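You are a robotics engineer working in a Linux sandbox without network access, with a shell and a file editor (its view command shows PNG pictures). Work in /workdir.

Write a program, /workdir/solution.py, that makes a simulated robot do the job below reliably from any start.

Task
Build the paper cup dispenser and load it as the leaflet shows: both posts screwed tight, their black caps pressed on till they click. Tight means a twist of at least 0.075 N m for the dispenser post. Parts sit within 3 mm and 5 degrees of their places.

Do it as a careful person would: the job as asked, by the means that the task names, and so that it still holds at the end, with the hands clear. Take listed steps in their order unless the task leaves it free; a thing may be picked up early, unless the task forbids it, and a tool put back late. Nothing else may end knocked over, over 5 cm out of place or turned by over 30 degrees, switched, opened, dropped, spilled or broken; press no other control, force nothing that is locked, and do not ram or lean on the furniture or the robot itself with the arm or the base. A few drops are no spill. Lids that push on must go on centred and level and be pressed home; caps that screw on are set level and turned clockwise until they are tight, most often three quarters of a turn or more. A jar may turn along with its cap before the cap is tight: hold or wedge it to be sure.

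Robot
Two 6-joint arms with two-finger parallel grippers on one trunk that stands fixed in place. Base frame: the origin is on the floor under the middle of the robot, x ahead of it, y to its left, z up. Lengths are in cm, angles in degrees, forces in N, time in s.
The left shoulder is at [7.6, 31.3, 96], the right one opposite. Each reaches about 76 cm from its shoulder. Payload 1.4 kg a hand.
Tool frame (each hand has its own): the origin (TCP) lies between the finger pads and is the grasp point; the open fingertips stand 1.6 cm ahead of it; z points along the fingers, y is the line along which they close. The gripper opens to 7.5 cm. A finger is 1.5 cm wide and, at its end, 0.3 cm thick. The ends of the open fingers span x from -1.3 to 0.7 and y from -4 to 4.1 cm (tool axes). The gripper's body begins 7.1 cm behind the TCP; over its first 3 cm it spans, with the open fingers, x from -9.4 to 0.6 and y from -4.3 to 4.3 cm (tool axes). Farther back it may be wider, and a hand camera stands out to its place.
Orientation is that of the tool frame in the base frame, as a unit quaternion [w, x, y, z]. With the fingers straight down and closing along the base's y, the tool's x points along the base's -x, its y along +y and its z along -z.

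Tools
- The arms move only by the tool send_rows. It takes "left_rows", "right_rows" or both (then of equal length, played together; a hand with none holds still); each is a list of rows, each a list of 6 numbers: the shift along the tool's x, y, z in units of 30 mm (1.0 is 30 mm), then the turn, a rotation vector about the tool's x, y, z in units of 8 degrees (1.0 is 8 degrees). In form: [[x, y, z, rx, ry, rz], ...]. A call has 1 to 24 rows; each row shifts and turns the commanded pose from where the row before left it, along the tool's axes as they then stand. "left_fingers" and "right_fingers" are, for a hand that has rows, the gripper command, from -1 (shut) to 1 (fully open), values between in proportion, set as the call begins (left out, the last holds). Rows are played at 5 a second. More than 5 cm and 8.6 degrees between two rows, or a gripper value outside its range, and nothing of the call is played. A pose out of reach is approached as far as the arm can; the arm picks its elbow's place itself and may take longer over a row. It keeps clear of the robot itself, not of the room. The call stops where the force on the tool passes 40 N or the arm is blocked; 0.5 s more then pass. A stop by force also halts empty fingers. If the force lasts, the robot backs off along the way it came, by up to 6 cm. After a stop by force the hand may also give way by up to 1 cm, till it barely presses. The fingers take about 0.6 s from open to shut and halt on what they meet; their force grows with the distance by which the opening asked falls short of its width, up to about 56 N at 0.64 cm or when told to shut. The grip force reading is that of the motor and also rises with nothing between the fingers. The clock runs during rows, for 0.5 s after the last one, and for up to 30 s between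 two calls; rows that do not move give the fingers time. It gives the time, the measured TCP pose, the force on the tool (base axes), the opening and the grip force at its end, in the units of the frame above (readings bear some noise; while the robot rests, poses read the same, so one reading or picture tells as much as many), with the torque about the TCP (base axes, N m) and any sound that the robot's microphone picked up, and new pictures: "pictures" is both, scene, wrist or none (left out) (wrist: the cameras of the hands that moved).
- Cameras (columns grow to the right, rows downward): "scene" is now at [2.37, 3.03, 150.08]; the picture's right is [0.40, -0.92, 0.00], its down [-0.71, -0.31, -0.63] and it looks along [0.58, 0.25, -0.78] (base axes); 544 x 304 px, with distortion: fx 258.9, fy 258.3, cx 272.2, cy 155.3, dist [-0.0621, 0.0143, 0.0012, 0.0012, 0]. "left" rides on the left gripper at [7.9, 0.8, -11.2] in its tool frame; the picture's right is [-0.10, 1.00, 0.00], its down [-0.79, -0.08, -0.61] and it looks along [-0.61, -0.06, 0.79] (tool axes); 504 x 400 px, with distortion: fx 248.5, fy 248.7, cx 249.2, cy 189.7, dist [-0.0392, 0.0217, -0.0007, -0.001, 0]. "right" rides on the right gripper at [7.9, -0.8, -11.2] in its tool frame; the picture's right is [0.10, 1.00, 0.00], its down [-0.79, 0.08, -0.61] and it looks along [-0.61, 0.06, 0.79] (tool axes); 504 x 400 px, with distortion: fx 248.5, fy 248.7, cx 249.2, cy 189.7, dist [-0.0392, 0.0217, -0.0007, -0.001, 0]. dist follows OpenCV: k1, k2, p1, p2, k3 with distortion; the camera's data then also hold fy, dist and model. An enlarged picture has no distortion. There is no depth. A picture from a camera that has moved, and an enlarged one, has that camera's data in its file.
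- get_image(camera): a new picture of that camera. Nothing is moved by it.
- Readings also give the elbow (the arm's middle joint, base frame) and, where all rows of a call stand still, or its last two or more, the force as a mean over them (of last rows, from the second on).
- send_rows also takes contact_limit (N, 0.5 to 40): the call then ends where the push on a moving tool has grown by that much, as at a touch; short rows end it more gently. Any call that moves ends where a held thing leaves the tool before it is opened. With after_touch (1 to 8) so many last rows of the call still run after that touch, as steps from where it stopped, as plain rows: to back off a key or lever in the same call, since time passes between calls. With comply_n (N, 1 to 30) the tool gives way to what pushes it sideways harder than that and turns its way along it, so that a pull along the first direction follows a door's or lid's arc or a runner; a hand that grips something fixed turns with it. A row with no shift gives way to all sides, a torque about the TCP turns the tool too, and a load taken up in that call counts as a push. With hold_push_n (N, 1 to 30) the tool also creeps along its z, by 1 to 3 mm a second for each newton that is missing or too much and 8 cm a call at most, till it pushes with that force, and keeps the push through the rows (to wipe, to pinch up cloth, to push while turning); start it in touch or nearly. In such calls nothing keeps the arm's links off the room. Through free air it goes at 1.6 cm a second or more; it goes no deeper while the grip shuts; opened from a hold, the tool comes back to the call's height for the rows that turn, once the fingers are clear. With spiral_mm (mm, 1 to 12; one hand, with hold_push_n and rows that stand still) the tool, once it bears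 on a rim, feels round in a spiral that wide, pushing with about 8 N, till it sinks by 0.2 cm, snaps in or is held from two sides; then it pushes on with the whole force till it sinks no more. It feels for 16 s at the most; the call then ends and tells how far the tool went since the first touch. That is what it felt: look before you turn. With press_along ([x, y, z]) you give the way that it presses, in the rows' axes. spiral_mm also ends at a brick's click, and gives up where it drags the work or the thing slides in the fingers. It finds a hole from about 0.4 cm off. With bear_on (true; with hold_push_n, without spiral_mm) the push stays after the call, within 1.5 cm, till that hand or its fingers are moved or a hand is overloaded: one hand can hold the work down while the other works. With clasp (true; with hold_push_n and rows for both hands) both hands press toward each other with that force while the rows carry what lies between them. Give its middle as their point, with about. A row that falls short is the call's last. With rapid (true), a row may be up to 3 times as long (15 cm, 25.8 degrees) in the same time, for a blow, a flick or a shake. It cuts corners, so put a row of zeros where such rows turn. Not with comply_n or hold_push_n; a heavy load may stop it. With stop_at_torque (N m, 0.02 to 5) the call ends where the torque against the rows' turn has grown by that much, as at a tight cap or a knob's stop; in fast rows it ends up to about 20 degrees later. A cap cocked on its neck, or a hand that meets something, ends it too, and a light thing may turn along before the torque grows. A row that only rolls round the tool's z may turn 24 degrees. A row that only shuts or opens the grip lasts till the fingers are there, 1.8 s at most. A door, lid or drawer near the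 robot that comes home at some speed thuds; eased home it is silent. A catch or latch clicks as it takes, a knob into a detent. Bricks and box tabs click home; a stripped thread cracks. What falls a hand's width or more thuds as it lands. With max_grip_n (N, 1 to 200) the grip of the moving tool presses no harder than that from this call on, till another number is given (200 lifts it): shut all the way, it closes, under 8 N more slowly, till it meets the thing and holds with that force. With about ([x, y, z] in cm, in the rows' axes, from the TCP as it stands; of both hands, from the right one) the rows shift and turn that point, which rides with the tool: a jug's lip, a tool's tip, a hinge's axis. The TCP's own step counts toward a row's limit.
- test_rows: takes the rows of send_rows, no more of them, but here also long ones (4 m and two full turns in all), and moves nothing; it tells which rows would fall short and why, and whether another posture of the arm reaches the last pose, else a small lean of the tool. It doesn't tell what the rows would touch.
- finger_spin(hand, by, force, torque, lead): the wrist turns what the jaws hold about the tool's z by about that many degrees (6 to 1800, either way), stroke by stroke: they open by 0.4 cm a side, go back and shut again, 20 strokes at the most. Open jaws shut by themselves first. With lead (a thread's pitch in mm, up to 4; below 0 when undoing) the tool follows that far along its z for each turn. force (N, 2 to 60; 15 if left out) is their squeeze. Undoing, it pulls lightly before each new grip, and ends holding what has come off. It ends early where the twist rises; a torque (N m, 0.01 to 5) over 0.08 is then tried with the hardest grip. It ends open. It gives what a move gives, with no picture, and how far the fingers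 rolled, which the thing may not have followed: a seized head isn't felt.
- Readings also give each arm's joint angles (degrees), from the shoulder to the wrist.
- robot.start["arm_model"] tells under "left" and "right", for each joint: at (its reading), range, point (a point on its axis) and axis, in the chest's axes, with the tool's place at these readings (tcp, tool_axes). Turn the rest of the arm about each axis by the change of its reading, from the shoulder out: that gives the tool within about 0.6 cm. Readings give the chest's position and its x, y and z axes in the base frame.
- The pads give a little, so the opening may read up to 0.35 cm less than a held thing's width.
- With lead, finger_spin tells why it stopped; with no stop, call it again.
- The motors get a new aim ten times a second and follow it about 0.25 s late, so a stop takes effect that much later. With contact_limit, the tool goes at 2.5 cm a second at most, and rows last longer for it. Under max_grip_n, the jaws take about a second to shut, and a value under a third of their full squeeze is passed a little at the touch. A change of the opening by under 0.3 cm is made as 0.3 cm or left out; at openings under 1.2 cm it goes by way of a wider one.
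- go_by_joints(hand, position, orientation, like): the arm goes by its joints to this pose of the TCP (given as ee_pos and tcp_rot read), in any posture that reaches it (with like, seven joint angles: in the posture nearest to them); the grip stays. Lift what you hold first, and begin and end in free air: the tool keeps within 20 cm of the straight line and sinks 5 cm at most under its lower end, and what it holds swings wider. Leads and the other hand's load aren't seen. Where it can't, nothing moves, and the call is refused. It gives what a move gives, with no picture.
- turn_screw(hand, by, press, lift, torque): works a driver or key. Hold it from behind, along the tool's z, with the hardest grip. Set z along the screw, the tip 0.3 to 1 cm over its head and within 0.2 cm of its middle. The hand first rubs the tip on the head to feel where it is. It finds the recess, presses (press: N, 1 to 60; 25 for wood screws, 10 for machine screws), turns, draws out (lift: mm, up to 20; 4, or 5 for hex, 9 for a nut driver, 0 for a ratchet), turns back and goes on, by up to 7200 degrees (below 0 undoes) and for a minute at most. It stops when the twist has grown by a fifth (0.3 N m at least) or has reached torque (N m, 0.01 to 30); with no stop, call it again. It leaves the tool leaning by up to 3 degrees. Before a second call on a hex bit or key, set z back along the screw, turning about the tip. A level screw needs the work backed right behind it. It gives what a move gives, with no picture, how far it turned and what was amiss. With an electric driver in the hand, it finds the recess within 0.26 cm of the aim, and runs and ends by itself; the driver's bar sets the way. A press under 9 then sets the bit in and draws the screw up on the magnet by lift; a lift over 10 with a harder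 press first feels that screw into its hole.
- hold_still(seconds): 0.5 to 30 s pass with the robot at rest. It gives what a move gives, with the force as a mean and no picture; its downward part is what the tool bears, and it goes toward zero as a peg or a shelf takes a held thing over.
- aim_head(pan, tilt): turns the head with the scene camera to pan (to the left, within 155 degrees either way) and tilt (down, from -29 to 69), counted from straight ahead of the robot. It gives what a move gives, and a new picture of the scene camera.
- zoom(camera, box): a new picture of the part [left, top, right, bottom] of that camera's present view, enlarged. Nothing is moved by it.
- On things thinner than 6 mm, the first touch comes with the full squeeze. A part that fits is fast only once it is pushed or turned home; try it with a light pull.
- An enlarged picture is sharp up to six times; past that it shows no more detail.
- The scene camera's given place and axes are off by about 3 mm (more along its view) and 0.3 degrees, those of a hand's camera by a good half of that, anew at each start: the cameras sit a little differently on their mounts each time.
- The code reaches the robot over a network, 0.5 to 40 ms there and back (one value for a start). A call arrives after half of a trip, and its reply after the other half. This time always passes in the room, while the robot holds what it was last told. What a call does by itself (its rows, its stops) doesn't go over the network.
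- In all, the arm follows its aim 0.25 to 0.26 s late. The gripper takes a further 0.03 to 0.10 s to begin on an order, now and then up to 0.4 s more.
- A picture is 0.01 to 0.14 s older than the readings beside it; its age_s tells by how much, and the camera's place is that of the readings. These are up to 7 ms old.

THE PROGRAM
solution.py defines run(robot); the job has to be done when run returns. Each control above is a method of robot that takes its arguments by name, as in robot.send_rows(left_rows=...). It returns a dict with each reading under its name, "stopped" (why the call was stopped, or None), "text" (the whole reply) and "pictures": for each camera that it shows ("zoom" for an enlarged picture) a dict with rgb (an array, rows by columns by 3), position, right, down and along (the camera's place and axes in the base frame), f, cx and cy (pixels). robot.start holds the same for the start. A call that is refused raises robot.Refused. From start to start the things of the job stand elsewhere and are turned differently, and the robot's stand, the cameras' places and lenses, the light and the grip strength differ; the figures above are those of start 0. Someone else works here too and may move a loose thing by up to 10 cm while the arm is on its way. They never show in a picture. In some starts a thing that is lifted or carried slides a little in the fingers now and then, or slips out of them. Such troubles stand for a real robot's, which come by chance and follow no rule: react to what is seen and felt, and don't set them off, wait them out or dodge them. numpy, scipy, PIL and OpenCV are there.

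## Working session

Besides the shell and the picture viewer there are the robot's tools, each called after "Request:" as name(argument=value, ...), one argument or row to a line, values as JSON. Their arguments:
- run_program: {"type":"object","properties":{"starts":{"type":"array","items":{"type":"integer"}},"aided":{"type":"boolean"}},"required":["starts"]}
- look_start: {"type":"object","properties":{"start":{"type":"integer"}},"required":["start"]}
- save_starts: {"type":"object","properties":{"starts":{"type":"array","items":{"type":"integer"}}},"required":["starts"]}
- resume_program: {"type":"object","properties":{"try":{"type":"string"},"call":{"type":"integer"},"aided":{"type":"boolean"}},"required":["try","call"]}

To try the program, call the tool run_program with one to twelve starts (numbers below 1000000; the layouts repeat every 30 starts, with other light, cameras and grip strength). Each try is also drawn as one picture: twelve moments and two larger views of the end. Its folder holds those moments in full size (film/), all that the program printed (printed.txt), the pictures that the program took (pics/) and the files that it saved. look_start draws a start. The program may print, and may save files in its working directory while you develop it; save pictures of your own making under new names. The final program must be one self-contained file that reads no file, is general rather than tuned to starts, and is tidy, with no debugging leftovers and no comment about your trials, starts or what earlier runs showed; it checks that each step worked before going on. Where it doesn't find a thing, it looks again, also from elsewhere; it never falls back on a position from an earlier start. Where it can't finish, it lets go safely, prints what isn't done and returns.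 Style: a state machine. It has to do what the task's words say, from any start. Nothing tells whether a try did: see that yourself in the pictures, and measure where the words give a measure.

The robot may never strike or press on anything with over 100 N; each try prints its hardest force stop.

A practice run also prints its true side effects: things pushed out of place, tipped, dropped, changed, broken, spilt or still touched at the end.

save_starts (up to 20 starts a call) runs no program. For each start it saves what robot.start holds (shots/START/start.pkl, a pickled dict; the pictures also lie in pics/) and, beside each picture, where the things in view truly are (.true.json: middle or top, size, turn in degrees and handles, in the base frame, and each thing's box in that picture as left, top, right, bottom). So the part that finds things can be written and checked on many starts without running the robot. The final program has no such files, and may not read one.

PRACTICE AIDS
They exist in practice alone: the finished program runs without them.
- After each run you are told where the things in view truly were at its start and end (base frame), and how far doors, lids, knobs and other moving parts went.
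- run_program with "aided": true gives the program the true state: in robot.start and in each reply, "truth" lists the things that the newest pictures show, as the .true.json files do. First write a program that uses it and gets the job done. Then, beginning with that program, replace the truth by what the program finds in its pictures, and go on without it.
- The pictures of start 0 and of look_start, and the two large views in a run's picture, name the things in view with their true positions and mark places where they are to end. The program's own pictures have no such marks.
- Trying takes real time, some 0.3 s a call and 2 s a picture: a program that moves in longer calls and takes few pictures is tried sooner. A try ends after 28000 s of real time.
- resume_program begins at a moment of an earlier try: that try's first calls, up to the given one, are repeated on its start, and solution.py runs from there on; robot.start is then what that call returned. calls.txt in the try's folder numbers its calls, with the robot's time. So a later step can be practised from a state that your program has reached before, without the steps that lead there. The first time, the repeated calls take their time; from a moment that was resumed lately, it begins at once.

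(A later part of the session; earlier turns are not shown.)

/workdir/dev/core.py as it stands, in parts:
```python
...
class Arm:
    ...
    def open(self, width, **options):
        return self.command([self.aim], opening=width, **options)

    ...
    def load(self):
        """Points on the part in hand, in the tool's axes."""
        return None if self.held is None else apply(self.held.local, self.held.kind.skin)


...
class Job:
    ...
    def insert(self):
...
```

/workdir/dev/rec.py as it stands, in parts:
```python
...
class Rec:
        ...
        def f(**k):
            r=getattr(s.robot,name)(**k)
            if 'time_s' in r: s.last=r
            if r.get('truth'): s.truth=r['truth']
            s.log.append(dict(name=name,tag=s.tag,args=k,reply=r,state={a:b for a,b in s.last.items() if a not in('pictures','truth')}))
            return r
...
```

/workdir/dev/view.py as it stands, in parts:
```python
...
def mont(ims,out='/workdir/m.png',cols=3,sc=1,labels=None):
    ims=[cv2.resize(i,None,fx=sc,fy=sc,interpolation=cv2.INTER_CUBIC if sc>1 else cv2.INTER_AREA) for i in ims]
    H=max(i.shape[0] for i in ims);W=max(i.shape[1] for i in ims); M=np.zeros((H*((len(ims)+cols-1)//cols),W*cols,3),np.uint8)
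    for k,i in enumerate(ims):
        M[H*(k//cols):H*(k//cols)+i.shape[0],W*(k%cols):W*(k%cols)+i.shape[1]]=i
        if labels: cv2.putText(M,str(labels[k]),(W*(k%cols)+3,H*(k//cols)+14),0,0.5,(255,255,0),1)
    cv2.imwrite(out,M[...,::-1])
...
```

```bash
cd /workdir && cat dev/devjob.py dev/lab.py dev/view.py dev/replay.py dev/plantest.py dev/rec.py t.py; ls runs; ls runs/018_start47 | head -30; nproc; free -g
```

```text
import sys; sys.path.insert(0,'/workdir/dev')
from lab import *
import lab,traceback
LAY=pickle.load(open('/workdir/dev/layouts.pkl','rb'))
class Dev(Job):
    aided=True; shots=True
    def say(self,*a): print('[%d %.0fs]'%(self.base+len(self.link.robot.log),self.link.robot.last.get('time_s',0)),*a,flush=True)
    def find_all(self):
        R=self.link.robot; R.get_image(camera='scene'); f=[t for t in R.truth if 'foot' in t['name']][0]
        lay=min(LAY.values() if isinstance(LAY,dict) else LAY,key=lambda L:norm(np.subtract([t for t in L if 'foot' in t['name']][0]['centre'],f['centre'])))
        ts=list(R.truth)
        ts+=[t for t in lay if not any(u['name']==t['name'] and norm(np.subtract(u['centre'],t['centre']))<2 for u in ts)]
        W=world(self.link,ts); self.things+=W.values(); self.foot=W['foot']; self.look(('scene',None))
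    def refresh(self):
        R=self.link.robot; R.get_image(camera='scene')
        for b in bodies(R.truth):
            same=[t for t in self.things if t.kind is b.kind]
            t=min(same,key=lambda t:norm(t.middle-b.middle))
            if t.parent is None and norm(t.middle-b.middle)>0.6:
                self.say('MOVED',t.name,t.position,b.position); t.put(b.pose); self.belief.reset(t,(.1,.1,.05,.5,.5,.5))
    def truth(self,part=None):
        part=part or self.part; R=self.link.robot
        if not R.truth: return ''
        ts=[t for t in R.truth if [v for a,v in KEY.items() if a in t['name']][-1:]==[part.kind]]
        if not ts: return 'unseen'
        t=min(ts,key=lambda t:norm(t['centre']-part.middle)); return 'true-est %s tilt %s z0 %.1f'%(t['centre']-part.middle,t['tilt'],t['foot_top_z'][0]-TABLE)
    def look(self,*views):
        before=self.part.pose.copy() if self.part else None; fit=Job.look(self,*views)
        if self.part:
            p=self.part; self.say('  look',[v[0][0]+('z' if v[1] is not None else '') for v in views],'%.2f/%d'%fit.match(p),'moved',p.position-before[:3,3],'%.1f'%gap(before,p.pose)[1],
              *(['off',self.offset(),'lean %.1f yaw %.1f'%(lean(p.pose),0 if p.kind.round else wrap(azimuth((inverse(self.foot.pose)@p.pose)[:3,0]),180))] if self.state not in('pick','choose') else []),self.truth())
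        if self.shots:
            for k,p in enumerate(fit.pictures): cv2.imwrite('shot%04d_%d_%s.jpg'%(self.base+len(self.link.robot.log),k,self.state),draw(p,self.things)[...,::-1],[1,92])
        self.link.robot.log[-1]['fit']=[(p.camera.pose.copy(),[(t.name,t.pose.copy()) for t in self.things],{s:(a.pose.copy(),a.opening) for s,a in self.arms.items()}) for p in fit.pictures]
        return fit
def spy(cls,name):
    f=getattr(cls,name)
    def g(self,*a,**k):
        r=f(self,*a,**k); j=JOB[0]
        if j.plan and j.part and j.state not in('pick','choose'): j.say('  ',name,r if not isinstance(r,dict) else extra(r),'off',j.offset(),'lean %.1f'%lean(j.part.pose),'lag',self.aim-self.q-self.bias)
        else: j.say('  ',name,r if not isinstance(r,dict) else extra(r),self.miss(a[0]) if name=='settle' else '')
        return r
    setattr(cls,name,g)
JOB=[None]
def drive(robot,resume=None,until=None,cls=Dev,hook=None):
    R=Rec(robot)
    for n in('settle','sink','wiggle','press'): spy(Arm,n)
    if resume:
        job=pickle.load(open(glob.glob('/workdir/runs/%s*/ck_%d_*.pkl'%resume)[0],'rb')); job.__class__=cls; job.link.robot=R; job.base=resume[1]; state=getattr(job,job.state)
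        kinds={k.name:k for k in KEY.values()}
        for t in job.things:
            if t.name in kinds: t.kind=kinds[t.name]; t.shape=t.kind.shape
    else: job=cls(R); job.base=0; state=job.survey
    JOB[0]=job; cmd=Arm.command
    def command(self,*a,**k):
        r=cmd(self,*a,**k)
        if extra(r): job.say('   !',extra(r))
        return r
    Arm.command=command
    try:
        if hook: state=hook(job) or state
        while state:
            job.state=state.__name__; job.link.robot=None
            class P(pickle.Pickler):
                def reducer_override(s,o): return (getkind,(o.name,)) if isinstance(o,Kind) else (getshape,(SHAPES[id(o[0])],)) if isinstance(o,list) and o and id(o[0]) in SHAPES else NotImplemented
            P(open('ck_%d_%s.pkl'%(job.base+len(R.log),job.state),'wb')).dump(job); job.link.robot=R
            if until and until(job): break
            job.say(job.state.upper(),*([job.part.name,job.arm.side,'w',job.plan.grasp.width,'at',job.plan.grasp.tool[:3,3],'tilt %.0f cost %.1f'%(angle_between(job.plan.grasp.tool[:3,2],-UP),job.plan.cost)] if job.state=='pick' else ['opening',job.arm.opening] if job.state=='carry' else []))
            state=state()
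    except Setback as e: job.say('SETBACK',e)
    except Exception: traceback.print_exc(file=sys.stdout)
    finally: R.save()
SHAPES={id(k.shape[0]):k.name for k in KEY.values()}
def getkind(n): return [k for k in KEY.values() if k.name==n][0]
def getshape(n): return getkind(n).shape
import sys,glob; sys.path.insert(0,'/workdir/dev')
from view import *
import base as B
from rec import *
import os,importlib
_src='\n\n'.join(open(f).read() for f in sorted(glob.glob('/workdir/src/*.py')))
if not os.path.exists('/workdir/dev/core.py') or open('/workdir/dev/core.py').read()!=_src: open('/workdir/dev/core.py','w').write(_src)
from core import *
np.set_printoptions(precision=2,suppress=True,linewidth=170)
KEY={'foot':FOOT,'blue':BLUE_PLATE,'white':WHITE_PLATE,'collar':COLLAR,'tube':TUBE,'cup stack':CUPS,'lid':LID,'dispenser post':POST,'cap':CAP,'board':BOARD}
def bodies(truth):
    out=[]
    for t in truth:
        k=[v for a,v in KEY.items() if a in t['name']]
        if not k: continue
        k=k[-1]; Rm=turn_z(t['yaw'])@turn_x(t['tilt'])
        out.append(Part(k,pose([*t['centre'][:2],t['foot_top_z'][0]],Rm) if t['tilt']<3 else pose(t['centre'],Rm)@pose((0,0,-k.height/2))))
    return out
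def draw(pic,parts,others=(),sc=1,gam=0.7):
    im=cv2.resize((255*(pic.rgb/255.)**gam).astype(np.uint8),None,fx=sc,fy=sc,interpolation=cv2.INTER_CUBIC)
    for b in parts:
        o=Outline(pic,b,list(parts)+list(others),pitch=5)
        for u in (o.pixels+0.5)*sc-0.5: cv2.circle(im,(int(round(u[0])),int(round(u[1]))),0 if sc<2 else 1,(255,40,40),-1)
    return im
def world(link,truth,spread=0.06):
    bs=bodies(truth); W={}
    for b in sorted(bs,key=lambda b:-b.position[1]):
        n=b.name+('L' if b.name+'L' not in W else 'R') if b.name in('post','cap','board') else b.name.split()[0]
        W[n]=b; link.belief.reset(b,(spread,spread,0.02,0.05,0.05,0.5 if b.name in('foot','blue plate','white plate','board') else 0))
    return W
def corners(b,z=None):
    lo=np.min([s.low for s in b.shape],0); hi=np.max([s.high for s in b.shape],0)
    if z: lo[2],hi[2]=z
    return apply(b.pose,list(itertools.product(*zip(lo,hi))))
SHOTS=[]
def see(link,views,parts,others=(),keep=None):
    pics=[link.picture(n,p) for n,p in views]
    F=link.belief.fit(pics,parts,others); m=[F.match(p) for p in parts]; link.belief.accept(F)
    if keep is not None:
        for p in pics: SHOTS.append(draw(p,parts,others)); cv2.imwrite('shot%02d_%s.png'%(len(SHOTS),keep),SHOTS[-1][...,::-1])
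    return ' '.join('%s %.2f/%d'%(p.name,*x) for p,x in zip(parts,m) if x[1])
def truth_of(R,key,near=None):
    R.get_image(camera='scene'); ts=[t for t in R.truth if key in t['name']]
    return [(t['centre'],t['yaw'],t['tilt'],t['foot_top_z']) for t in ts]

def checkpoint(R,name,link,*objs):
    robot,link.robot=link.robot,None
    pickle.dump((link,objs),open('ck_%s.pkl'%name,'wb')); link.robot=robot; print('checkpoint',name,'call',len(R.log))
def restore(R,run,name):
    link,objs=pickle.load(open(glob.glob('/workdir/runs/%03d_*/ck_%s.pkl'%(run,name))[0],'rb')); link.robot=R
    return (link,*objs)
def run(robot):
    R=Rec(robot)
    try: go(R)
    finally: R.save()
def trace(run,side,first,last=10**6):
    L=load(run); Q=lambda r:(vec(*r[side+'_joint angles'])[[0,1,3,4,5,6]]-(0,0,0,0,90,0))*JOINT_SIGN[side]; C=forward(side,Q(L['start']))
    for i,e in enumerate(L['log']):
        rows=e['args'].get(side+'_rows',[])
        for r in rows: C=C@twist(np.array(r)*(3,3,3,8,8,8))
        if first<=i<=last:
            if rows: print(i,len(rows),joints_for(side,C),Q(e['reply']),e['reply'][side+'_ee_pos'],e['reply'][side+'_wrist_force'],*extra(e['reply']))
            elif e['name']!='zoom': print(i,e['name'])
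import sys,pickle,glob,cv2,numpy as np
def load(run): return pickle.load(open(glob.glob(f'/workdir/runs/{int(run):03d}_*/log.pkl')[0],'rb'))
def pics(L,pred=lambda t:True):
    return [(i,e['tag'],p) for i,e in enumerate(L['log']) for c,p in e['reply'].get('pictures',{}).items() if pred(e['tag'])]
def mont(ims,out='/workdir/m.png',cols=3,sc=1,labels=None):
    ims=[cv2.resize(i,None,fx=sc,fy=sc,interpolation=cv2.INTER_CUBIC if sc>1 else cv2.INTER_AREA) for i in ims]
    H=max(i.shape[0] for i in ims);W=max(i.shape[1] for i in ims); M=np.zeros((H*((len(ims)+cols-1)//cols),W*cols,3),np.uint8)
    for k,i in enumerate(ims):
        M[H*(k//cols):H*(k//cols)+i.shape[0],W*(k%cols):W*(k%cols)+i.shape[1]]=i
        if labels: cv2.putText(M,str(labels[k]),(W*(k%cols)+3,H*(k//cols)+14),0,0.5,(255,255,0),1)
    cv2.imwrite(out,M[...,::-1])
def plot(series,size=(400,280),title='',lines=False,equal=False):
    W,H=size; im=np.full((H,W,3),255,np.uint8); cols=[(200,0,0),(0,0,220),(0,150,0),(200,120,0),(150,0,150),(0,150,150),(0,0,0)]
    A=np.vstack([np.c_[x,y] for x,y in series]); lo,hi=A.min(0),A.max(0); sp=np.maximum(hi-lo,1e-6)
    if equal: s=max(sp[0]/W,sp[1]/H); mid=(lo+hi)/2; sp=np.array([W,H])*s; lo=mid-sp/2; hi=mid+sp/2
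    lo=lo-0.06*sp; sp=sp*1.12; P=lambda x,y:(int((x-lo[0])/sp[0]*W),int(H-(y-lo[1])/sp[1]*H))
    for ax in (0,1):
        st=10**np.floor(np.log10(sp[ax]/3)); st*=5 if sp[ax]/st>18 else 2 if sp[ax]/st>8 else 1
        for v in np.arange(np.ceil(lo[ax]/st),(lo[ax]+sp[ax])/st)*st:
            a,b=(P(v,lo[1]),P(v,lo[1]+sp[1])) if ax==0 else (P(lo[0],v),P(lo[0]+sp[0],v))
            cv2.line(im,a,b,(120,)*3 if abs(v)<1e-9 else (225,)*3); cv2.putText(im,'%g'%round(v,4),(a[0]+2,a[1]-3),0,0.35,(60,60,60))
    for k,(x,y) in enumerate(series):
        p=[P(a,b) for a,b in zip(x,y)]
        for i,u in enumerate(p):
            cv2.circle(im,u,2,cols[k%7],-1)
            if lines and i: cv2.line(im,p[i-1],u,cols[k%7])
    cv2.putText(im,title,(40,14),0,0.45,(0,0,0)); cv2.rectangle(im,(0,0),(W-1,H-1),(0,0,0)); return im
def shots(run,cols=3,sc=1,pat='*'):
    fs=sorted(glob.glob('/workdir/runs/%03d_*/shot%s.[pj][np]g'%(run,pat))); mont([cv2.imread(f)[...,::-1] for f in fs],cols=cols,sc=sc,labels=[f.split('/')[-1][4:-4] for f in fs])
def show(run,calls,cols=3,sc=1):
    fs=[f for c in calls for f in sorted(glob.glob('/workdir/runs/%s*/shot%04d_*.jpg'%(run,c)))]; mont([cv2.imread(f)[...,::-1] for f in fs],cols=cols,sc=sc,labels=[f.split('/')[-1][4:-4] for f in fs])
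if __name__=='__main__': show(sys.argv[1],[int(a) for a in sys.argv[2:]])
import sys; sys.path.insert(0,'/workdir/dev')
from lab import *
KINDS={k.name:k for k in KEY.values()}
def looks(run):
    L=pickle.load(open(glob.glob('/workdir/runs/%s*/log.pkl'%run)[0],'rb'))['log']
    for i,e in enumerate(L):
        if 'fit' not in e: continue
        n=len(e['fit']); pics=[]
        for k,(cam,things,hands) in enumerate(e['fit']):
            z=L[i-n+1+k]; bl=[]
            for s,(T,op) in hands.items(): bl+=[Body('h',T,PALM)]+[Body('f',T@pose((0,sg*op/2,0)),FSH[sg]) for sg in(-1,1)]
            p=Picture(z['reply']['pictures']['zoom'],Body(z['args']['camera'],cam),bl); p.truth=z['reply'].get('truth'); pics.append(p)
        yield i+1,pics,[Part(KINDS[n],T) for n,T in things if n in KINDS],hands
FSH={sg:finger_shape(sg) for sg in(-1,1)}
exec(open('/workdir/dev/lab.py').read())
LAY=pickle.load(open('/workdir/dev/layouts.pkl','rb'))
class Fake: pass
for s in (map(int,sys.argv[1:]) if sys.argv[1:] else range(30)):
    f=Fake(); f.start=pickle.load(open(f'/workdir/shots/{s}/start.pkl','rb')); link=Link(f); W=world(link,LAY[s])
    for n in('post','board'):
        if n+'R' not in W: W[n+'R']=Part(W[n+'L'].kind,shifted(W[n+'L'].pose,(0,-64 if n=='post' else -50,0)))
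    for a in link.arms.values(): a.body.shape=[Balls(np.array([[0,0,0,1.]]))]
    P=Planner(link.arms,list(W.values())); foot=W['foot']; sg=np.sign(foot.pose[1,0]); out=[]; t0=time.time()
    for n,x in (('postL',1),('postR',-1),('blue',0),('collar',0),('tube',0),('white',0),('capL',1),('capR',-1),('cups',0),('lid',0)):
        if n not in W: out.append(n+':?'); continue
        p=W[n]; k=p.kind; T=foot.pose@pose((x*sg*5.2,0,k.released))
        t=P.transfer(p,[T],k.meets-k.released+1.5)
        if t:
            th=angle_between(t.grasp.tool[:3,2],-UP)*np.sign(t.grasp.tool[0,2])
            out.append('%s:%s%.1f/%d'%(n[:4],t.arm.side[0],t.cost,th))
        else: out.append(n[:4]+':NONE')
        p.put(foot.pose@pose((x*sg*5.2,0,k.seat-(0.4 if k is POST else 0))),foot)
    print(s,foot.position[:2].round(),' '.join(out),'%.0fs'%(time.time()-t0),flush=True)
import pickle,time
class Rec:
    def __init__(s,robot): s.robot=robot; s.start=robot.start; s.Refused=robot.Refused; s.log=[]; s.tag=''; s.truth=robot.start.get('truth'); s.last=robot.start; s.t0=time.time()
    def __getattr__(s,name):
        def f(**k):
            r=getattr(s.robot,name)(**k)
            if 'time_s' in r: s.last=r
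            if r.get('truth'): s.truth=r['truth']
            s.log.append(dict(name=name,tag=s.tag,args=k,reply=r,state={a:b for a,b in s.last.items() if a not in('pictures','truth')}))
            return r
        return f
    def save(s,**k): pickle.dump(dict(start=s.start,log=s.log,**k),open('log.pkl','wb')); print('calls',len(s.log),'real',round(time.time()-s.t0))
def extra(r):
    known=('left_ee','right_ee','left_tcp','right_tcp','left_wrist','right_wrist','left_torque','right_torque','left_grip','right_grip','left_grasp','right_grasp','left_joint','right_joint','left_elbow','right_elbow','chest','head pan','time_s','left joints allow','right joints allow','left_mean','right_mean')
    return [l for l in r['text'].split('\n') if not l.startswith(known)]
import sys; sys.path.insert(0,'/workdir/dev')
from lab import *
def tr(run,side,first,last):
    L=pickle.load(open(f'runs/{run}/log.pkl','rb')); Q=lambda r:(vec(*r[side+'_joint angles'])[[0,1,3,4,5,6]]-(0,0,0,0,90,0))*JOINT_SIGN[side]; C=forward(side,Q(L['start']))
    for i,e in enumerate(L['log']):
        rows=e['args'].get(side+'_rows',[])
        for r in rows: C=C@twist(np.array(r)*(3,3,3,8,8,8))
        if rows and first<=i+1<=last: print(i+1,len(rows),joints_for(side,C),Q(e['reply']),e['reply'][side+'_ee_pos'],e['reply'][side+'_wrist_force'],e['reply'][side+'_gripper_width'],*extra(e['reply']))
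        if rows and e['reply']['stopped']: C=forward(side,Q(e['reply']))
if __name__=='__main__':
    tr('018_start42','left',305,319); print(); tr('018_start42','right',363,370); print(); tr('018_start13','right',718,733)
003_start0
004_start13
005_start13
006_start13
007_start13
008_start13
009_start13
010_start13
011_start13
012_start13
013_start13
014_start13
015_start13
016_start13
017_start30
017_start31
017_start32
017_start33
017_start34
017_start35
017_start36
017_start37
017_start38
017_start39
017_start40
017_start41
018_start13
018_start42
018_start47
018_start50
calls.txt
ck_0_survey.pkl
ck_109_carry.pkl
ck_116_align.pkl
ck_122_insert.pkl
ck_133_screw.pkl
ck_164_release.pkl
ck_166_inspect.pkl
ck_168_choose.pkl
ck_171_pick.pkl
ck_186_carry.pkl
ck_18_choose.pkl
ck_193_align.pkl
ck_19_pick.pkl
ck_207_insert.pkl
ck_226_align.pkl
ck_241_insert.pkl
ck_259_align.pkl
ck_273_insert.pkl
ck_293_align.pkl
ck_302_insert.pkl
ck_321_align.pkl
ck_334_insert.pkl
ck_34_carry.pkl
ck_354_slide.pkl
ck_357_release.pkl
ck_359_inspect.pkl
ck_361_choose.pkl
ck_364_pick.pkl
ck_374_carry.pkl
2
               total        used        free      shared  buff/cache   available
Mem:               3           0           2           0           0           3
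Swap:              0           0           0
```

```bash
cd /workdir && ls runs/018_start47 | grep -v ck_ | grep -v shot | head; cat runs/018_start47/printed.txt | cut -c1-190 | tail -75
```

```text
calls.txt
film
film.png
log.pkl
pics
printed.txt
solution.py
[653 917s]   look ['rz'] 0.65/200 moved [ 0. -0. -0.] 0.0 true-est [-0.03  0.04 -0.03] tilt 0 z0 0.8
[657 921s]    settle True [-0.01  0.02 -0.03]
[660 924s]   look ['rz'] 0.62/159 moved [ 0.17  0.02 -0.02] 0.5 true-est [-0.12  0.05 -0.05] tilt 0 z0 3.6
[660 924s] CARRY opening 4.68
[662 928s]   look ['r'] 0.64/92 moved [-0.    0.02 -0.  ] 1.0 off [-0.26  0.1  21.79] lean 0.7 yaw 0.0 true-est [-0.02 -0.08 -0.05] tilt 0 z0 21.6
[664 928s]   look ['rz', 'sz'] 0.70/187 moved [-0.05 -0.04  0.04] 0.2 off [-0.23  0.04 21.83] lean 0.7 yaw 0.0 true-est [ 0.02 -0.02 -0.08] tilt 0 z0 21.6
[667 933s]   look ['l'] 0.66/38 moved [-0.01 -0.01  0.03] 0.1 off [-0.24  0.02 21.8 ] lean 0.7 yaw 0.0 true-est [ 0.04 -0.03 -0.16] tilt 0 z0 21.6
[667 933s] ALIGN
[670 934s]   look ['rz', 'lz'] 0.55/228 moved [-0.07  0.04 -0.13] 0.3 off [-0.02 -0.15 19.84] lean 0.6 yaw 0.0 true-est [0.07 0.01 0.  ] tilt 0 z0 19.7
[676 940s]    settle False off [ 0.03 -0.09 19.57] lean 0.7 lag [-0.11  0.59 -0.22  0.14 -0.04  0.3 ]
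[678 940s]   look ['rz', 'lz'] 0.61/224 moved [ 0.03 -0.01  0.1 ] 0.2 off [ 0.04 -0.06 19.67] lean 0.5 yaw 0.0 true-est [-0.03 -0.03 -0.12] tilt 0 z0 19.5
[681 943s]    settle True off [ 0.01 -0.01 19.72] lean 0.3 lag [-0.24 -0.14 -0.71  0.77  0.05 -0.21]
[681 943s] INSERT
[687 948s]    sink 4.5067218160219085 off [-0.1   0.2  18.71] lean 1.0 lag [-0.19  1.03 -0.63  0.61  0.06 -0.12]
[688 954s]    wiggle [] off [ 0.08  0.26 18.33] lean 1.6 lag [-0.2   0.26 -0.06  0.16  0.46 -0.22]
[692 957s]    sink 3.592813724995537 off [-0.03 -0.   17.79] lean 2.2 lag [ 0.1   1.1  -0.95  0.82  0.06 -0.4 ]
[693 962s]    wiggle [] off [-0.02 -0.06 17.54] lean 2.7 lag [-0.17  0.17  0.18 -0.02  0.53 -0.09]
[695 964s]    sink 3.304270784528285 off [ 0.01 -0.01 17.5 ] lean 2.8 lag [-0.02  0.61  0.18 -0.34  0.35  0.3 ]
[697 964s]   look ['rz', 'lz'] 0.59/199 moved [0.05 0.01 0.01] 0.3 off [ 0.01  0.04 17.51] lean 2.4 yaw 0.0 true-est [ 0.07  0.07 -0.17] tilt 2 z0 17.2
[698 966s] ALIGN
[701 967s]   look ['rz', 'lz'] 0.60/227 moved [ 0.02 -0.04 -0.32] 0.4 off [ 0.08 -0.38 19.38] lean 1.1 yaw 0.0 true-est [0.12 0.15 0.37] tilt 0 z0 19.7
[707 973s]    settle False off [ 0.04 -0.06 19.49] lean 1.0 lag [-0.09 -0.26  2.36 -0.7   0.06 -0.3 ]
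[709 973s]   look ['rz', 'lz'] 0.61/224 moved [0.1  0.05 0.24] 0.2 off [ 0.01  0.05 19.73] lean 0.9 yaw 0.0 true-est [ 0.04 -0.   -0.09] tilt 1 z0 19.5
[713 977s]    settle True off [ 0.    0.02 19.64] lean 0.8 lag [-0.04 -0.73  1.12 -0.2  -0.03  0.08]
[713 977s] INSERT
[716 980s]    sink 5.3130542193159584 off [-0.02  0.06 19.51] lean 0.9 lag [ 0.01  0.81  1.06 -0.1  -0.04 -0.2 ]
[717 985s]    wiggle [] off [-0.06  0.04 19.13] lean 1.4 lag [ 0.03  0.16  1.33 -0.29 -0.13 -0.  ]
[719 987s]    sink 4.898936733321861 off [ 0.08  0.14 19.1 ] lean 1.3 lag [ 0.23  0.58  1.43 -0.29  0.07  0.31]
[720 992s]    wiggle [] off [ 0.21  0.11 18.94] lean 1.7 lag [ 0.24  0.19  1.8  -0.71  0.07 -0.3 ]
[727 998s]    sink 3.4739737472059176 off [-0.14  0.07 17.67] lean 2.5 lag [ 0.17  1.06  0.44  0.42 -0.03 -0.02]
[729 998s]   look ['rz', 'lz'] 0.61/202 moved [-0.03 -0.08  0.05] 1.6 off [-0.08  0.01 17.73] lean 4.0 yaw 0.0 true-est [-0.01 -0.01 -0.17] tilt 2 z0 17.3
[730 1000s] ALIGN
[733 1001s]   look ['rz', 'lz'] 0.52/228 moved [-0.15 -0.07  0.12] 0.7 off [-0.11  0.02 20.48] lean 0.4 yaw 0.0 true-est [-0.15 -0.12 -1.04] tilt 1 z0 19.4
[737 1005s]    settle True off [ 0.01  0.03 19.8 ] lean 0.7 lag [ 0.23  0.48  0.26 -0.19 -0.1  -0.3 ]
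[739 1005s]   look ['rz', 'lz'] 0.58/226 moved [ 0.19  0.08 -0.12] 0.5 off [-0.02  0.24 19.68] lean 0.4 yaw 0.0 true-est [-0.   -0.05 -0.24] tilt 2 z0 19.3
[745 1010s]    settle False off [ 0.05  0.02 19.84] lean 0.5 lag [ 0.29  0.75 -0.3   0.03 -0.08  0.3 ]
[747 1010s]   look ['rz', 'lz'] 0.59/226 moved [ 0.06 -0.03 -0.04] 0.2 off [ 0.09  0.07 19.8 ] lean 0.4 yaw 0.0 true-est [-0.06 -0.1  -0.16] tilt 2 z0 19.5
[753 1016s]    settle False off [-0.04  0.06 19.89] lean 0.6 lag [ 0.2   0.07  0.99  0.05 -0.1  -0.3 ]
[753 1016s] INSERT
[764 1026s]    sink 3.6271456954887498 off [ 0.01  0.04 17.83] lean 2.6 lag [ 0.17  0.71  0.26  0.25 -0.09  0.01]
[765 1032s]    wiggle [] off [ 0.11  0.03 17.26] lean 3.3 lag [ 0.19 -0.04  0.37  0.16  0.01 -0.19]
[768 1034s]    sink 2.8845618436354243 off [-0.01  0.05 17.08] lean 3.2 lag [ 0.22  0.75 -0.13  0.6   0.1  -0.09]
[769 1040s]    wiggle [] off [ 0.01 -0.11 16.85] lean 3.7 lag [ 0.09  0.54 -0.27  0.44  0.12 -0.4 ]
[772 1042s]    sink 2.423599284757671 off [-0.04  0.06 16.62] lean 3.7 lag [ 0.14  0.91 -0.11  0.08  0.1   0.05]
[774 1042s]   look ['rz', 'lz'] 0.59/203 moved [0.01 0.07 0.04] 0.4 off [-0.11  0.09 16.66] lean 3.4 yaw 0.0 true-est [-0.01 -0.03 -0.21] tilt 2 z0 16.3
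[775 1044s] ALIGN
[778 1045s]   look ['rz', 'lz'] 0.61/225 moved [ 0.12  0.07 -0.06] 0.1 off [-0.13  0.25 19.59] lean 0.6 yaw 0.0 true-est [-0.1  -0.06 -0.15] tilt 1 z0 19.3
[784 1051s]    settle False off [ 0.03 -0.02 19.67] lean 0.7 lag [-0.05  0.62 -0.26  0.53  0.06  0.07]
[786 1051s]   look ['rz', 'lz'] 0.61/225 moved [ 0.05 -0.02 -0.03] 0.1 off [ 0.06  0.03 19.64] lean 0.8 yaw 0.0 true-est [-0.05 -0.11 -0.09] tilt 1 z0 19.4
[787 1052s]    settle True off [ 0.02 -0.   19.9 ] lean 0.8 lag [-0.   -0.62  0.28 -0.03 -0.03 -0.3 ]
[789 1052s]   look ['rz', 'lz'] 0.60/228 moved [-0.07 -0.03 -0.05] 0.1 off [ 0.03 -0.08 19.84] lean 0.9 yaw 0.0 true-est [-0.06 -0.09 -0.1 ] tilt 1 z0 19.6
[795 1058s]    settle False off [ 0.03 -0.12 19.52] lean 1.1 lag [ 0.   -0.62 -0.44  0.2  -0.12  0.3 ]
[795 1058s] INSERT
[797 1060s]    sink 5.286569744506394 off [ 0.04  0.07 19.49] lean 0.9 lag [ 0.18  0.49  0.05 -0.26 -0.13 -0.08]
[798 1065s]    wiggle [] off [ 0.17 -0.   18.91] lean 1.5 lag [ 0.2   0.01 -0.35 -0.07 -0.02 -0.28]
[800 1067s]    sink 4.666811601091851 off [ 0.03  0.06 18.87] lean 1.4 lag [ 0.26  0.39 -0.17 -0.15 -0.12 -0.28]
[801 1072s]    wiggle [] off [ 0.12 -0.11 18.35] lean 2.2 lag [ 0.04 -0.04 -0.54 -0.15  0.27 -0.48]
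[803 1074s]    sink 4.311306544041784 off [-0.15  0.22 18.51] lean 1.5 lag [ 0.03  0.42 -0.23 -0.07  0.17 -0.08]
[805 1074s]   look ['rz', 'lz'] 0.59/223 moved [0.04 0.12 0.  ] 0.6 off [-0.25  0.29 18.51] lean 0.9 yaw 0.0 true-est [-0.13 -0.01 -0.17] tilt 1 z0 18.3
[806 1075s] ALIGN
[809 1076s]   look ['rz', 'lz'] 0.46/225 moved [-0.02  0.02  0.09] 0.1 off [-0.02 -0.21 19.77] lean 0.7 yaw 0.0 true-est [-0.1  -0.03 -0.42] tilt 1 z0 19.2
[815 1082s]    settle False off [-0.07  0.16 19.74] lean 0.1 lag [-0.04 -0.55  0.18  0.26 -0.07 -0.21]
[817 1082s]   look ['rz', 'lz'] 0.48/224 moved [ 0.06 -0.05  0.06] 0.1 off [-0.01  0.2  19.79] lean 0.1 yaw 0.0 true-est [-0.04  0.01 -0.45] tilt 2 z0 19.2
[823 1088s]    settle False off [ 0.02  0.   19.83] lean 0.3 lag [-0.07 -0.32 -0.38  0.2   0.12  0.3 ]
[825 1088s]   look ['rz', 'lz'] 0.48/224 moved [ 0.01 -0.03  0.01] 0.0 off [ 0.04  0.01 19.84] lean 0.3 yaw 0.0 true-est [-0.09  0.02 -0.5 ] tilt 1 z0 19.2
[831 1094s]    settle False off [-0.02  0.01 19.82] lean 0.5 lag [-0.06 -0.76  0.48  0.08  0.02 -0.3 ]
[831 1094s] INSERT
[835 1098s]    sink 5.136435723284663 off [-0.08  0.15 19.34] lean 0.7 lag [-0.07  0.58  0.7  -0.27  0.12 -0.2 ]
[836 1103s]    wiggle [] off [ 0.11  0.15 18.64] lean 1.4 lag [-0.01 -0.08  0.39 -0.11  0.4  -0.29]
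[839 1105s]    sink 4.215815494177718 off [ 0.02  0.01 18.42] lean 1.8 lag [ 0.27  0.28  0.6  -0.39  0.11 -0.11]
[840 1111s]    wiggle [] off [-0.11  0.18 17.97] lean 1.9 lag [-0.01 -0.16  0.32  0.36  0.42 -0.41]
[843 1113s]    sink 3.6470454416630247 off [-0.18  0.09 17.85] lean 2.1 lag [-0.06  0.38  0.47  0.05  0.4  -0.54]
[845 1113s]   look ['rz', 'lz'] 0.56/199 moved [-0.03 -0.   -0.2 ] 0.3 off [-0.18  0.05 17.65] lean 1.9 yaw 0.0 true-est [-0.07  0.02 -0.31] tilt 1 z0 17.2
[845 1113s] SETBACK the cups does not go in
calls 845 real 1953
```

```bash
cd /workdir && python - <<'E'
import sys; sys.path.insert(0,'dev')
from lab import *
L=pickle.load(open('runs/017_start33/log.pkl','rb'))
for i,e in enumerate(L['log']):
    print(i,e['name'],{k:(v if not k.endswith('rows') else len(v)) for k,v in e['args'].items()},{c:p['rgb'].shape for c,p in e['reply'].get('pictures',{}).items()})
ims=[p['rgb'] for e in L['log'] for c,p in e['reply'].get('pictures',{}).items()]
mont(ims[:9],cols=3)
for t in pickle.load(open('dev/layouts.pkl','rb'))[3]: print({k:v for k,v in t.items() if k in('name','centre','size','yaw','tilt')})
E
```

```text
0 send_rows {'left_rows': 5} {}
1 send_rows {'right_rows': 7} {}
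2 zoom {'camera': 'scene', 'box': [67.84147938738512, 143.19557912210217, 231.49245102380905, 234.64759268363315]} {'zoom': (307, 544, 3)}
3 zoom {'camera': 'scene', 'box': [169.80452305277805, 140.9051939657873, 335.07241557272124, 233.26078096222614]} {'zoom': (307, 544, 3)}
4 zoom {'camera': 'scene', 'box': [274.45792570389966, 138.8879503309206, 438.17386647340965, 230.37627017270557]} {'zoom': (307, 544, 3)}
5 zoom {'camera': 'scene', 'box': [105.33401832388995, 90.57899579320681, 228.4689013868474, 159.38966574015362]} {'zoom': (307, 544, 3)}
6 zoom {'camera': 'scene', 'box': [192.21421526267645, 88.81913250000977, 314.4084075167365, 157.10412228904332]} {'zoom': (307, 544, 3)}
7 zoom {'camera': 'scene', 'box': [280.8176995178643, 87.82763104261002, 400.6020951804102, 154.76596979520914]} {'zoom': (307, 544, 3)}
8 zoom {'camera': 'scene', 'box': [73.6014627713364, 58.4636723976174, 428.5532473170672, 256.81908140846696]} {'zoom': (307, 544, 3)}
9 get_image {'camera': 'scene'} {'scene': (304, 544, 3)}
{'name': 'dispenser foot', 'centre': [50.2, -2.1, 74.1], 'size': [15.2, 9.6, 2.3], 'yaw': -85.0, 'tilt': 0}
{'name': 'blue ring plate', 'centre': [44.8, 31.5, 75.0], 'size': [13.0, 7.2, 0.8], 'yaw': -2.0, 'tilt': 0}
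{'name': 'rubber collar', 'centre': [47.4, 20.4, 74.9], 'size': [6.1, 6.1, 2.2], 'yaw': -92.0, 'tilt': 0}
{'name': 'clear dispenser tube', 'centre': [64.8, 16.6, 78.4], 'size': [5.5, 5.5, 10.0], 'yaw': -85.0, 'tilt': 10}
{'name': 'white ring plate', 'centre': [44.3, -29.0, 75.0], 'size': [13.0, 7.2, 0.8], 'yaw': 0.0, 'tilt': 0}
{'name': 'tasting cup stack', 'centre': [61.2, -19.8, 79.4], 'size': [4.9, 4.9, 11.2], 'yaw': 84.0, 'tilt': 0}
{'name': 'dispenser lid', 'centre': [47.1, -19.4, 75.2], 'size': [5.5, 5.5, 2.8], 'yaw': 120.0, 'tilt': 0}
{'name': 'dispenser post', 'centre': [58.3, 32.6, 83.1], 'size': [1.8, 1.8, 18.6], 'yaw': -92.0, 'tilt': 0}
{'name': 'dispenser post', 'centre': [57.8, -30.5, 83.1], 'size': [1.8, 1.8, 18.6], 'yaw': -90.0, 'tilt': 0}
{'name': 'post cap', 'centre': [39.1, 17.0, 74.8], 'size': [1.7, 1.7, 2.0], 'yaw': -178.0, 'tilt': 0}
{'name': 'post cap', 'centre': [39.9, -9.9, 73.8], 'size': [1.7, 1.7, 2.0], 'yaw': 6.0, 'tilt': 87}
{'name': 'second dispenser parts board', 'centre': [48.3, -23.5, 73.9], 'size': [22.0, 27.0, 1.9], 'yaw': -90.0, 'tilt': 0}
{'name': 'first dispenser parts board', 'centre': [48.6, 25.9, 73.9], 'size': [22.0, 27.0, 1.9], 'yaw': -92.0, 'tilt': 0}
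```

View /workdir/m.png

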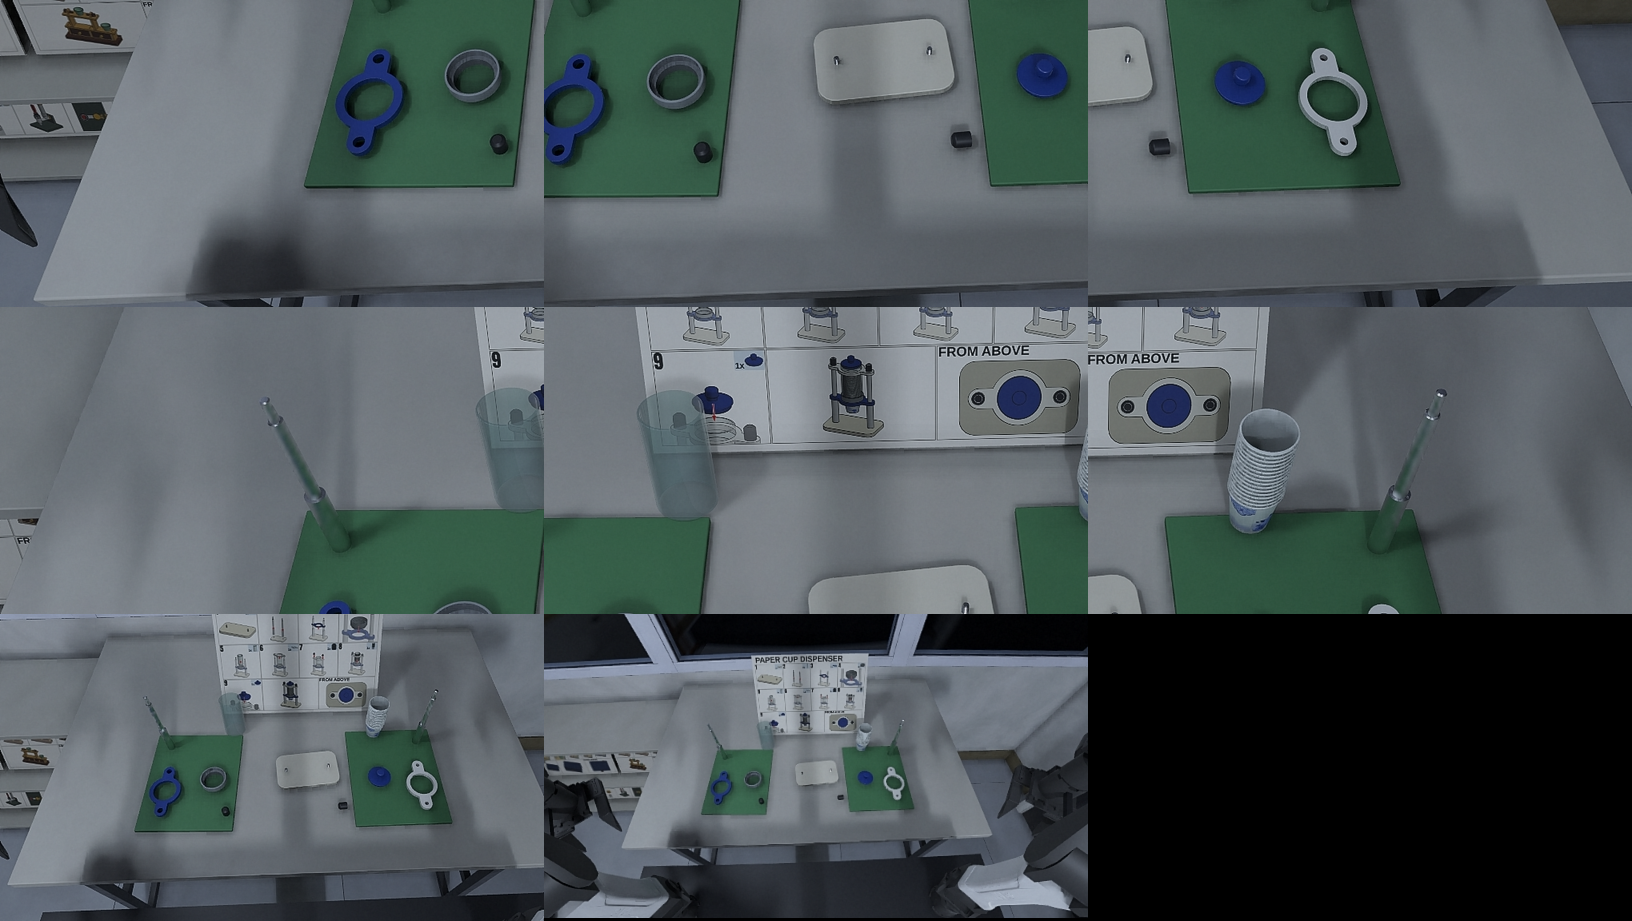

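```bash
cd /workdir && for r in 47 13; do ls runs/018_start$r | grep ck_ | sed 's/ck_//;s/.pkl//' | sort -n | tr '\n' ' '; echo; grep -n "PICK" runs/018_start$r/printed.txt | cut -c1-150; done; grep -n "" runs/018_start47/printed.txt | sed -n '/PICK cap/,/PICK cups/p' | cut -c1-180 | head -70
```

```text
0_survey 4_calibrate 18_choose 19_pick 34_carry 41_align 52_insert 63_screw 93_release 95_inspect 97_choose 99_pick 109_carry 116_align 122_insert 133_screw 164_release 166_inspect 168_choose 171_pick 186_carry 193_align 207_insert 226_align 241_insert 259_align 273_insert 293_align 302_insert 321_align 334_insert 354_slide 357_release 359_inspect 361_choose 364_pick 374_carry 382_align 401_insert 411_slide 413_release 415_inspect 417_choose 420_pick 435_carry 442_align 462_insert 472_slide 474_release 476_inspect 478_choose 481_pick 492_carry 499_align 514_insert 533_slide 535_release 537_inspect 539_choose 542_pick 552_carry 559_align 569_insert 578_slide 581_release 583_inspect 585_choose 588_pick 603_carry 610_align 628_insert 640_release 640_slide 642_inspect 644_choose 647_pick 660_carry 667_align 681_insert 698_align 713_insert 730_align 753_insert 775_align 795_insert 806_align 831_insert 
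4:[19 26s] PICK post left w 1.2 at [ 0.   0.  12.2] tilt 28 cost 0.1
43:[99 219s] PICK post right w 1.2 at [ 0.   0.  12.2] tilt 28 cost 0.1
82:[171 411s] PICK blue plate left w 2.6 at [-4.96  0.    1.31] tilt 7 cost 0.4
157:[364 612s] PICK collar left w 0.3 at [0.15 2.9  3.18] tilt 0 cost 1.0
182:[420 668s] PICK tube left w 5.5 at [0. 0. 7.] tilt 28 cost 0.1
209:[481 730s] PICK white plate right w 2.6 at [-5.29  0.    1.27] tilt 28 cost 1.2
236:[542 800s] PICK cap left w 1.7 at [-0.18  0.    2.09] tilt 21 cost 0.8
259:[588 848s] PICK cap left w 1.7 at [-0.18  0.    2.09] tilt 21 cost 0.7
286:[647 911s] PICK cups right w 4.84 at [ 0.  0. 10.] tilt 28 cost 0.1
0_survey 4_calibrate 18_choose 19_pick 30_carry 37_align 50_insert 58_screw 87_release 89_inspect 91_choose 93_pick 103_carry 110_align 134_insert 143_screw 185_release 187_inspect 189_choose 191_pick 202_carry 209_align 218_insert 237_align 244_insert 265_align 268_insert 288_slide 291_release 293_inspect 295_choose 298_pick 309_carry 316_align 337_insert 345_slide 347_release 349_inspect 351_choose 355_pick 368_carry 375_align 391_insert 404_slide 406_release 408_inspect 410_choose 413_pick 426_carry 434_align 459_insert 472_slide 473_release 475_inspect 477_choose 480_pick 495_carry 502_align 515_insert 527_align 552_insert 561_slide 563_release 565_inspect 567_choose 570_pick 581_carry 588_align 613_insert 661_align 686_insert 698_slide 699_release 701_inspect 703_choose 706_pick 721_carry 728_align 741_insert 760_align 775_insert 793_align 806_insert 824_align 836_insert 858_align 865_insert 
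4:[19 26s] PICK post left w 1.2 at [ 0.   0.  12.2] tilt 28 cost 0.1
41:[93 220s] PICK post right w 1.2 at [ 0.   0.  12.2] tilt 28 cost 0.1
80:[191 440s] PICK blue plate left w 2.6 at [-5.18  0.    1.29] tilt 21 cost 0.8
127:[298 565s] PICK collar left w 0.3 at [-0.07  2.9   3.19] tilt 14 cost 1.3
154:[355 630s] PICK tube left w 5.5 at [0. 0. 7.] tilt 28 cost 0.1
181:[413 692s] PICK white plate right w 2.6 at [4.54 0.   1.71] tilt 56 cost 3.5
210:[480 770s] PICK cap left w 1.7 at [-0.18  0.    2.09] tilt 21 cost 0.9
251:[570 864s] PICK cap right w 1.7 at [-0.29  0.    2.07] tilt 28 cost 0.8
338:[706 1007s] PICK cups right w 4.84 at [ 0.  0. 10.] tilt 49 cost 0.3
236:[542 800s] PICK cap left w 1.7 at [-0.18  0.    2.09] tilt 21 cost 0.8
237:[546 807s]   look ['l', 'lz'] 0.69/167 moved [-0.    0.01 -0.01] 0.0 true-est [ 0.04 -0.06 -0.  ] tilt 0 z0 0.0
238:[548 808s]   look ['lz'] 0.67/146 moved [-0.  0. -0.] 0.0 true-est [ 0.04 -0.06  0.  ] tilt 0 z0 0.0
239:[549 809s]    settle True [-0.02 -0.01  0.04]
240:[552 812s]   look ['lz'] 0.67/87 moved [-0.16  0.05  0.01] 0.7 true-est [ 0.14 -0.01 -0.07] tilt 0 z0 3.0
241:[552 812s] CARRY opening 1.65
242:[554 816s]   look ['l'] 0.69/16 moved [ 0.18 -0.11  0.02] 2.5 off [ 0.37  0.08 21.67] lean 2.3 yaw 0.0 true-est [-0.15  0.11 -0.03] tilt 1 z0 21.6
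243:[556 816s]   look ['lz', 'sz'] 0.67/58 moved [-0.06  0.03  0.04] 1.5 off [ 0.35  0.03 21.71] lean 0.8 yaw 0.0 true-est [-0.07  0.06 -0.07] tilt 1 z0 21.6
244:[559 821s]   look ['r'] 0.00/0 moved [-0.  0.  0.] 0.0 off [ 0.31  0.03 21.77] lean 1.0 yaw 0.0 true-est [-0.06  0.12 -0.24] tilt 0 z0 21.5
245:[559 821s] ALIGN
246:[562 823s]   look ['lz', 'rz'] 0.72/59 moved [-0.01 -0.   -0.02] 0.5 off [ 0.01 -0.2  20.56] lean 0.4 yaw 0.0 true-est [-0.03  0.08 -0.13] tilt 1 z0 20.4
247:[567 828s]    settle True off [ 0.01  0.01 20.1 ] lean 0.3 lag [-0.   -0.69  0.32  0.2  -0.13  0.3 ]
248:[569 828s]   look ['lz', 'rz'] 0.73/60 moved [-0.02  0.04 -0.07] 0.1 off [-0.03  0.01 20.02] lean 0.3 yaw 0.0 true-est [-0.04  0.09 -0.19] tilt 1 z0 19.8
249:[569 828s]    settle True off [-0.03  0.01 20.02] lean 0.3 lag [-0.   -0.69  0.32  0.2  -0.13  0.3 ]
250:[569 828s] INSERT
251:[576 834s]    sink -0.02747512055128709 off [ 0.01 -0.   18.87] lean 1.6 lag [-0.11  0.9   0.06  0.02 -0.03  0.1 ]
252:[578 834s]   look ['lz', 'rz'] 0.64/61 moved [0.03 0.04 0.06] 0.2 off [-0.02  0.03 18.93] lean 1.4 yaw 0.0 true-est [ 0.02  0.   -0.2 ] tilt 1 z0 18.7
253:[578 834s] SLIDE
254:[581 838s]    sink 0.1495131949259445 off [-0.04  0.07 18.68] lean 1.8 lag [-0.24  1.32  0.14 -0.07 -0.04  0.22]
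255:[581 838s] RELEASE
256:[583 840s] INSPECT
257:[585 840s]   look ['lz', 'sz'] 0.71/160 moved [-0.02  0.06  0.17] 0.6 off [-0.04  0.01 18.77] lean 0.6 yaw 0.0 true-est [ 0.08 -0.04 -0.23] tilt 0 z0 18.5
258:[585 840s] CHOOSE
259:[588 848s] PICK cap left w 1.7 at [-0.18  0.    2.09] tilt 21 cost 0.7
260:[592 854s]   look ['l', 'lz'] 0.59/179 moved [-0.  0. -0.] 0.0 true-est [ 0.06  0.11 -0.04] tilt 0 z0 0.0
261:[594 856s]   look ['lz'] 0.62/157 moved [-0.  0. -0.] 0.0 true-est [ 0.06  0.11 -0.04] tilt 0 z0 0.0
262:[600 861s]    settle False [-0.06  0.09 -0.04]
263:[603 864s]   look ['lz'] 0.57/72 moved [-0.1  -0.03  0.07] 0.2 true-est [ 0.13 -0.   -0.11] tilt 0 z0 2.5
264:[603 864s] CARRY opening 1.62
265:[605 866s]   look ['l'] 0.45/16 moved [ 0.18 -0.04  0.11] 0.9 off [ 0.17 -0.22 22.2 ] lean 0.5 yaw 0.0 true-est [-0.08  0.07 -0.16] tilt 1 z0 22.0
266:[607 866s]   look ['lz', 'sz'] 0.62/50 moved [-0.02  0.04 -0.08] 2.1 off [ 0.12 -0.23 22.13] lean 2.4 yaw 0.0 true-est [-0.09  0.13 -0.18] tilt 1 z0 21.9
267:[610 873s]   look ['r'] 0.00/0 moved [ 0. -0.  0.] 0.0 off [ 0.01 -0.21 21.98] lean 2.6 yaw 0.0 true-est [-0.09  0.02 -0.03] tilt 0 z0 21.9
268:[610 873s] ALIGN
269:[613 874s]   look ['lz', 'rz'] 0.61/49 moved [-0.01  0.05  0.02] 0.4 off [-0.01 -0.04 20.47] lean 0.4 yaw 0.0 true-est [-0.01  0.04 -0.22] tilt 3 z0 20.2
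270:[619 880s]    settle False off [-0.06 -0.05 19.95] lean 0.3 lag [-0.03 -0.62 -0.28  0.25  0.08  0.3 ]
271:[621 880s]   look ['lz', 'rz'] 0.61/49 moved [ 0.02 -0.06 -0.08] 0.3 off [ 0.01 -0.04 19.87] lean 0.5 yaw 0.0 true-est [-0.01  0.07 -0.12] tilt 3 z0 19.7
272:[623 882s]    settle True off [ 0.03 -0.   20.22] lean 0.4 lag [-0.04 -0.62  0.21 -0.24  0.07 -0.28]
273:[625 882s]   look ['lz', 'rz'] 0.59/49 moved [ 0. -0. -0.] 0.1 off [ 0.03 -0.   20.22] lean 0.5 yaw 0.0 true-est [-0.06  0.08 -0.07] tilt 3 z0 20.1
274:[628 885s]    settle True off [ 0.01 -0.02 20.29] lean 0.6 lag [-0.03 -0.33 -0.18  0.2   0.07 -0.3 ]
275:[628 885s] INSERT
276:[634 890s]    sink 0.8317864182854464 off [ 0.06  0.08 19.73] lean 0.4 lag [ 0.02  1.44 -0.18 -0.19  0.18  0.65]
277:[635 896s]    wiggle [] off [ 0.05  0.08 19.21] lean 1.0 lag [-0.03  0.7  -0.02 -0.3   0.16  0.06]
278:[638 898s]    sink -0.0850243976673255 off [ 0.06  0.05 18.81] lean 1.5 lag [ 0.07  0.83  0.16 -0.16  0.06 -0.35]
279:[640 898s]   look ['lz', 'rz'] 0.55/50 moved [-0.03  0.06 -0.05] 0.4 off [-0.    0.04 18.76] lean 1.9 yaw 0.0 true-est [-0.02  0.05 -0.01] tilt 1 z0 18.6
280:[640 898s] SLIDE
281:[640 898s]    sink 4.4901149863108e-05 off [-0.    0.04 18.76] lean 1.9 lag [ 0.07  0.83  0.16 -0.16  0.06 -0.35]
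282:[640 898s] RELEASE
283:[642 901s] INSPECT
284:[644 901s]   look ['lz', 'sz'] 0.66/158 moved [-0.    0.01  0.15] 0.6 off [-0.02  0.01 18.75] lean 0.5 yaw 0.0 true-est [ 0.04  0.03 -0.2 ] tilt 0 z0 18.5
285:[644 901s] CHOOSE
286:[647 911s] PICK cups right w 4.84 at [ 0.  0. 10.] tilt 28 cost 0.1
```

```bash
cd /workdir && ls runs/018_start47/film | head -20; python - <<'E'
import sys; sys.path.insert(0,'dev')
from lab import *
fs=sorted(glob.glob('runs/018_start47/shot06[7-9]*'))
print(fs)
mont([cv2.imread(f)[...,::-1] for f in fs[-6:]],cols=3,labels=[f[-20:] for f in fs[-6:]])
E
```

```text
00_0s.png
01_26s.png
02_72s.png
03_132s.png
04_197s.png
05_318s.png
06_435s.png
07_645s.png
08_730s.png
09_844s.png
10_962s.png
11_1113s.png
['runs/018_start47/shot0670_0_align.jpg', 'runs/018_start47/shot0670_1_align.jpg', 'runs/018_start47/shot0678_0_align.jpg', 'runs/018_start47/shot0678_1_align.jpg', 'runs/018_start47/shot0697_0_insert.jpg', 'runs/018_start47/shot0697_1_insert.jpg']
```

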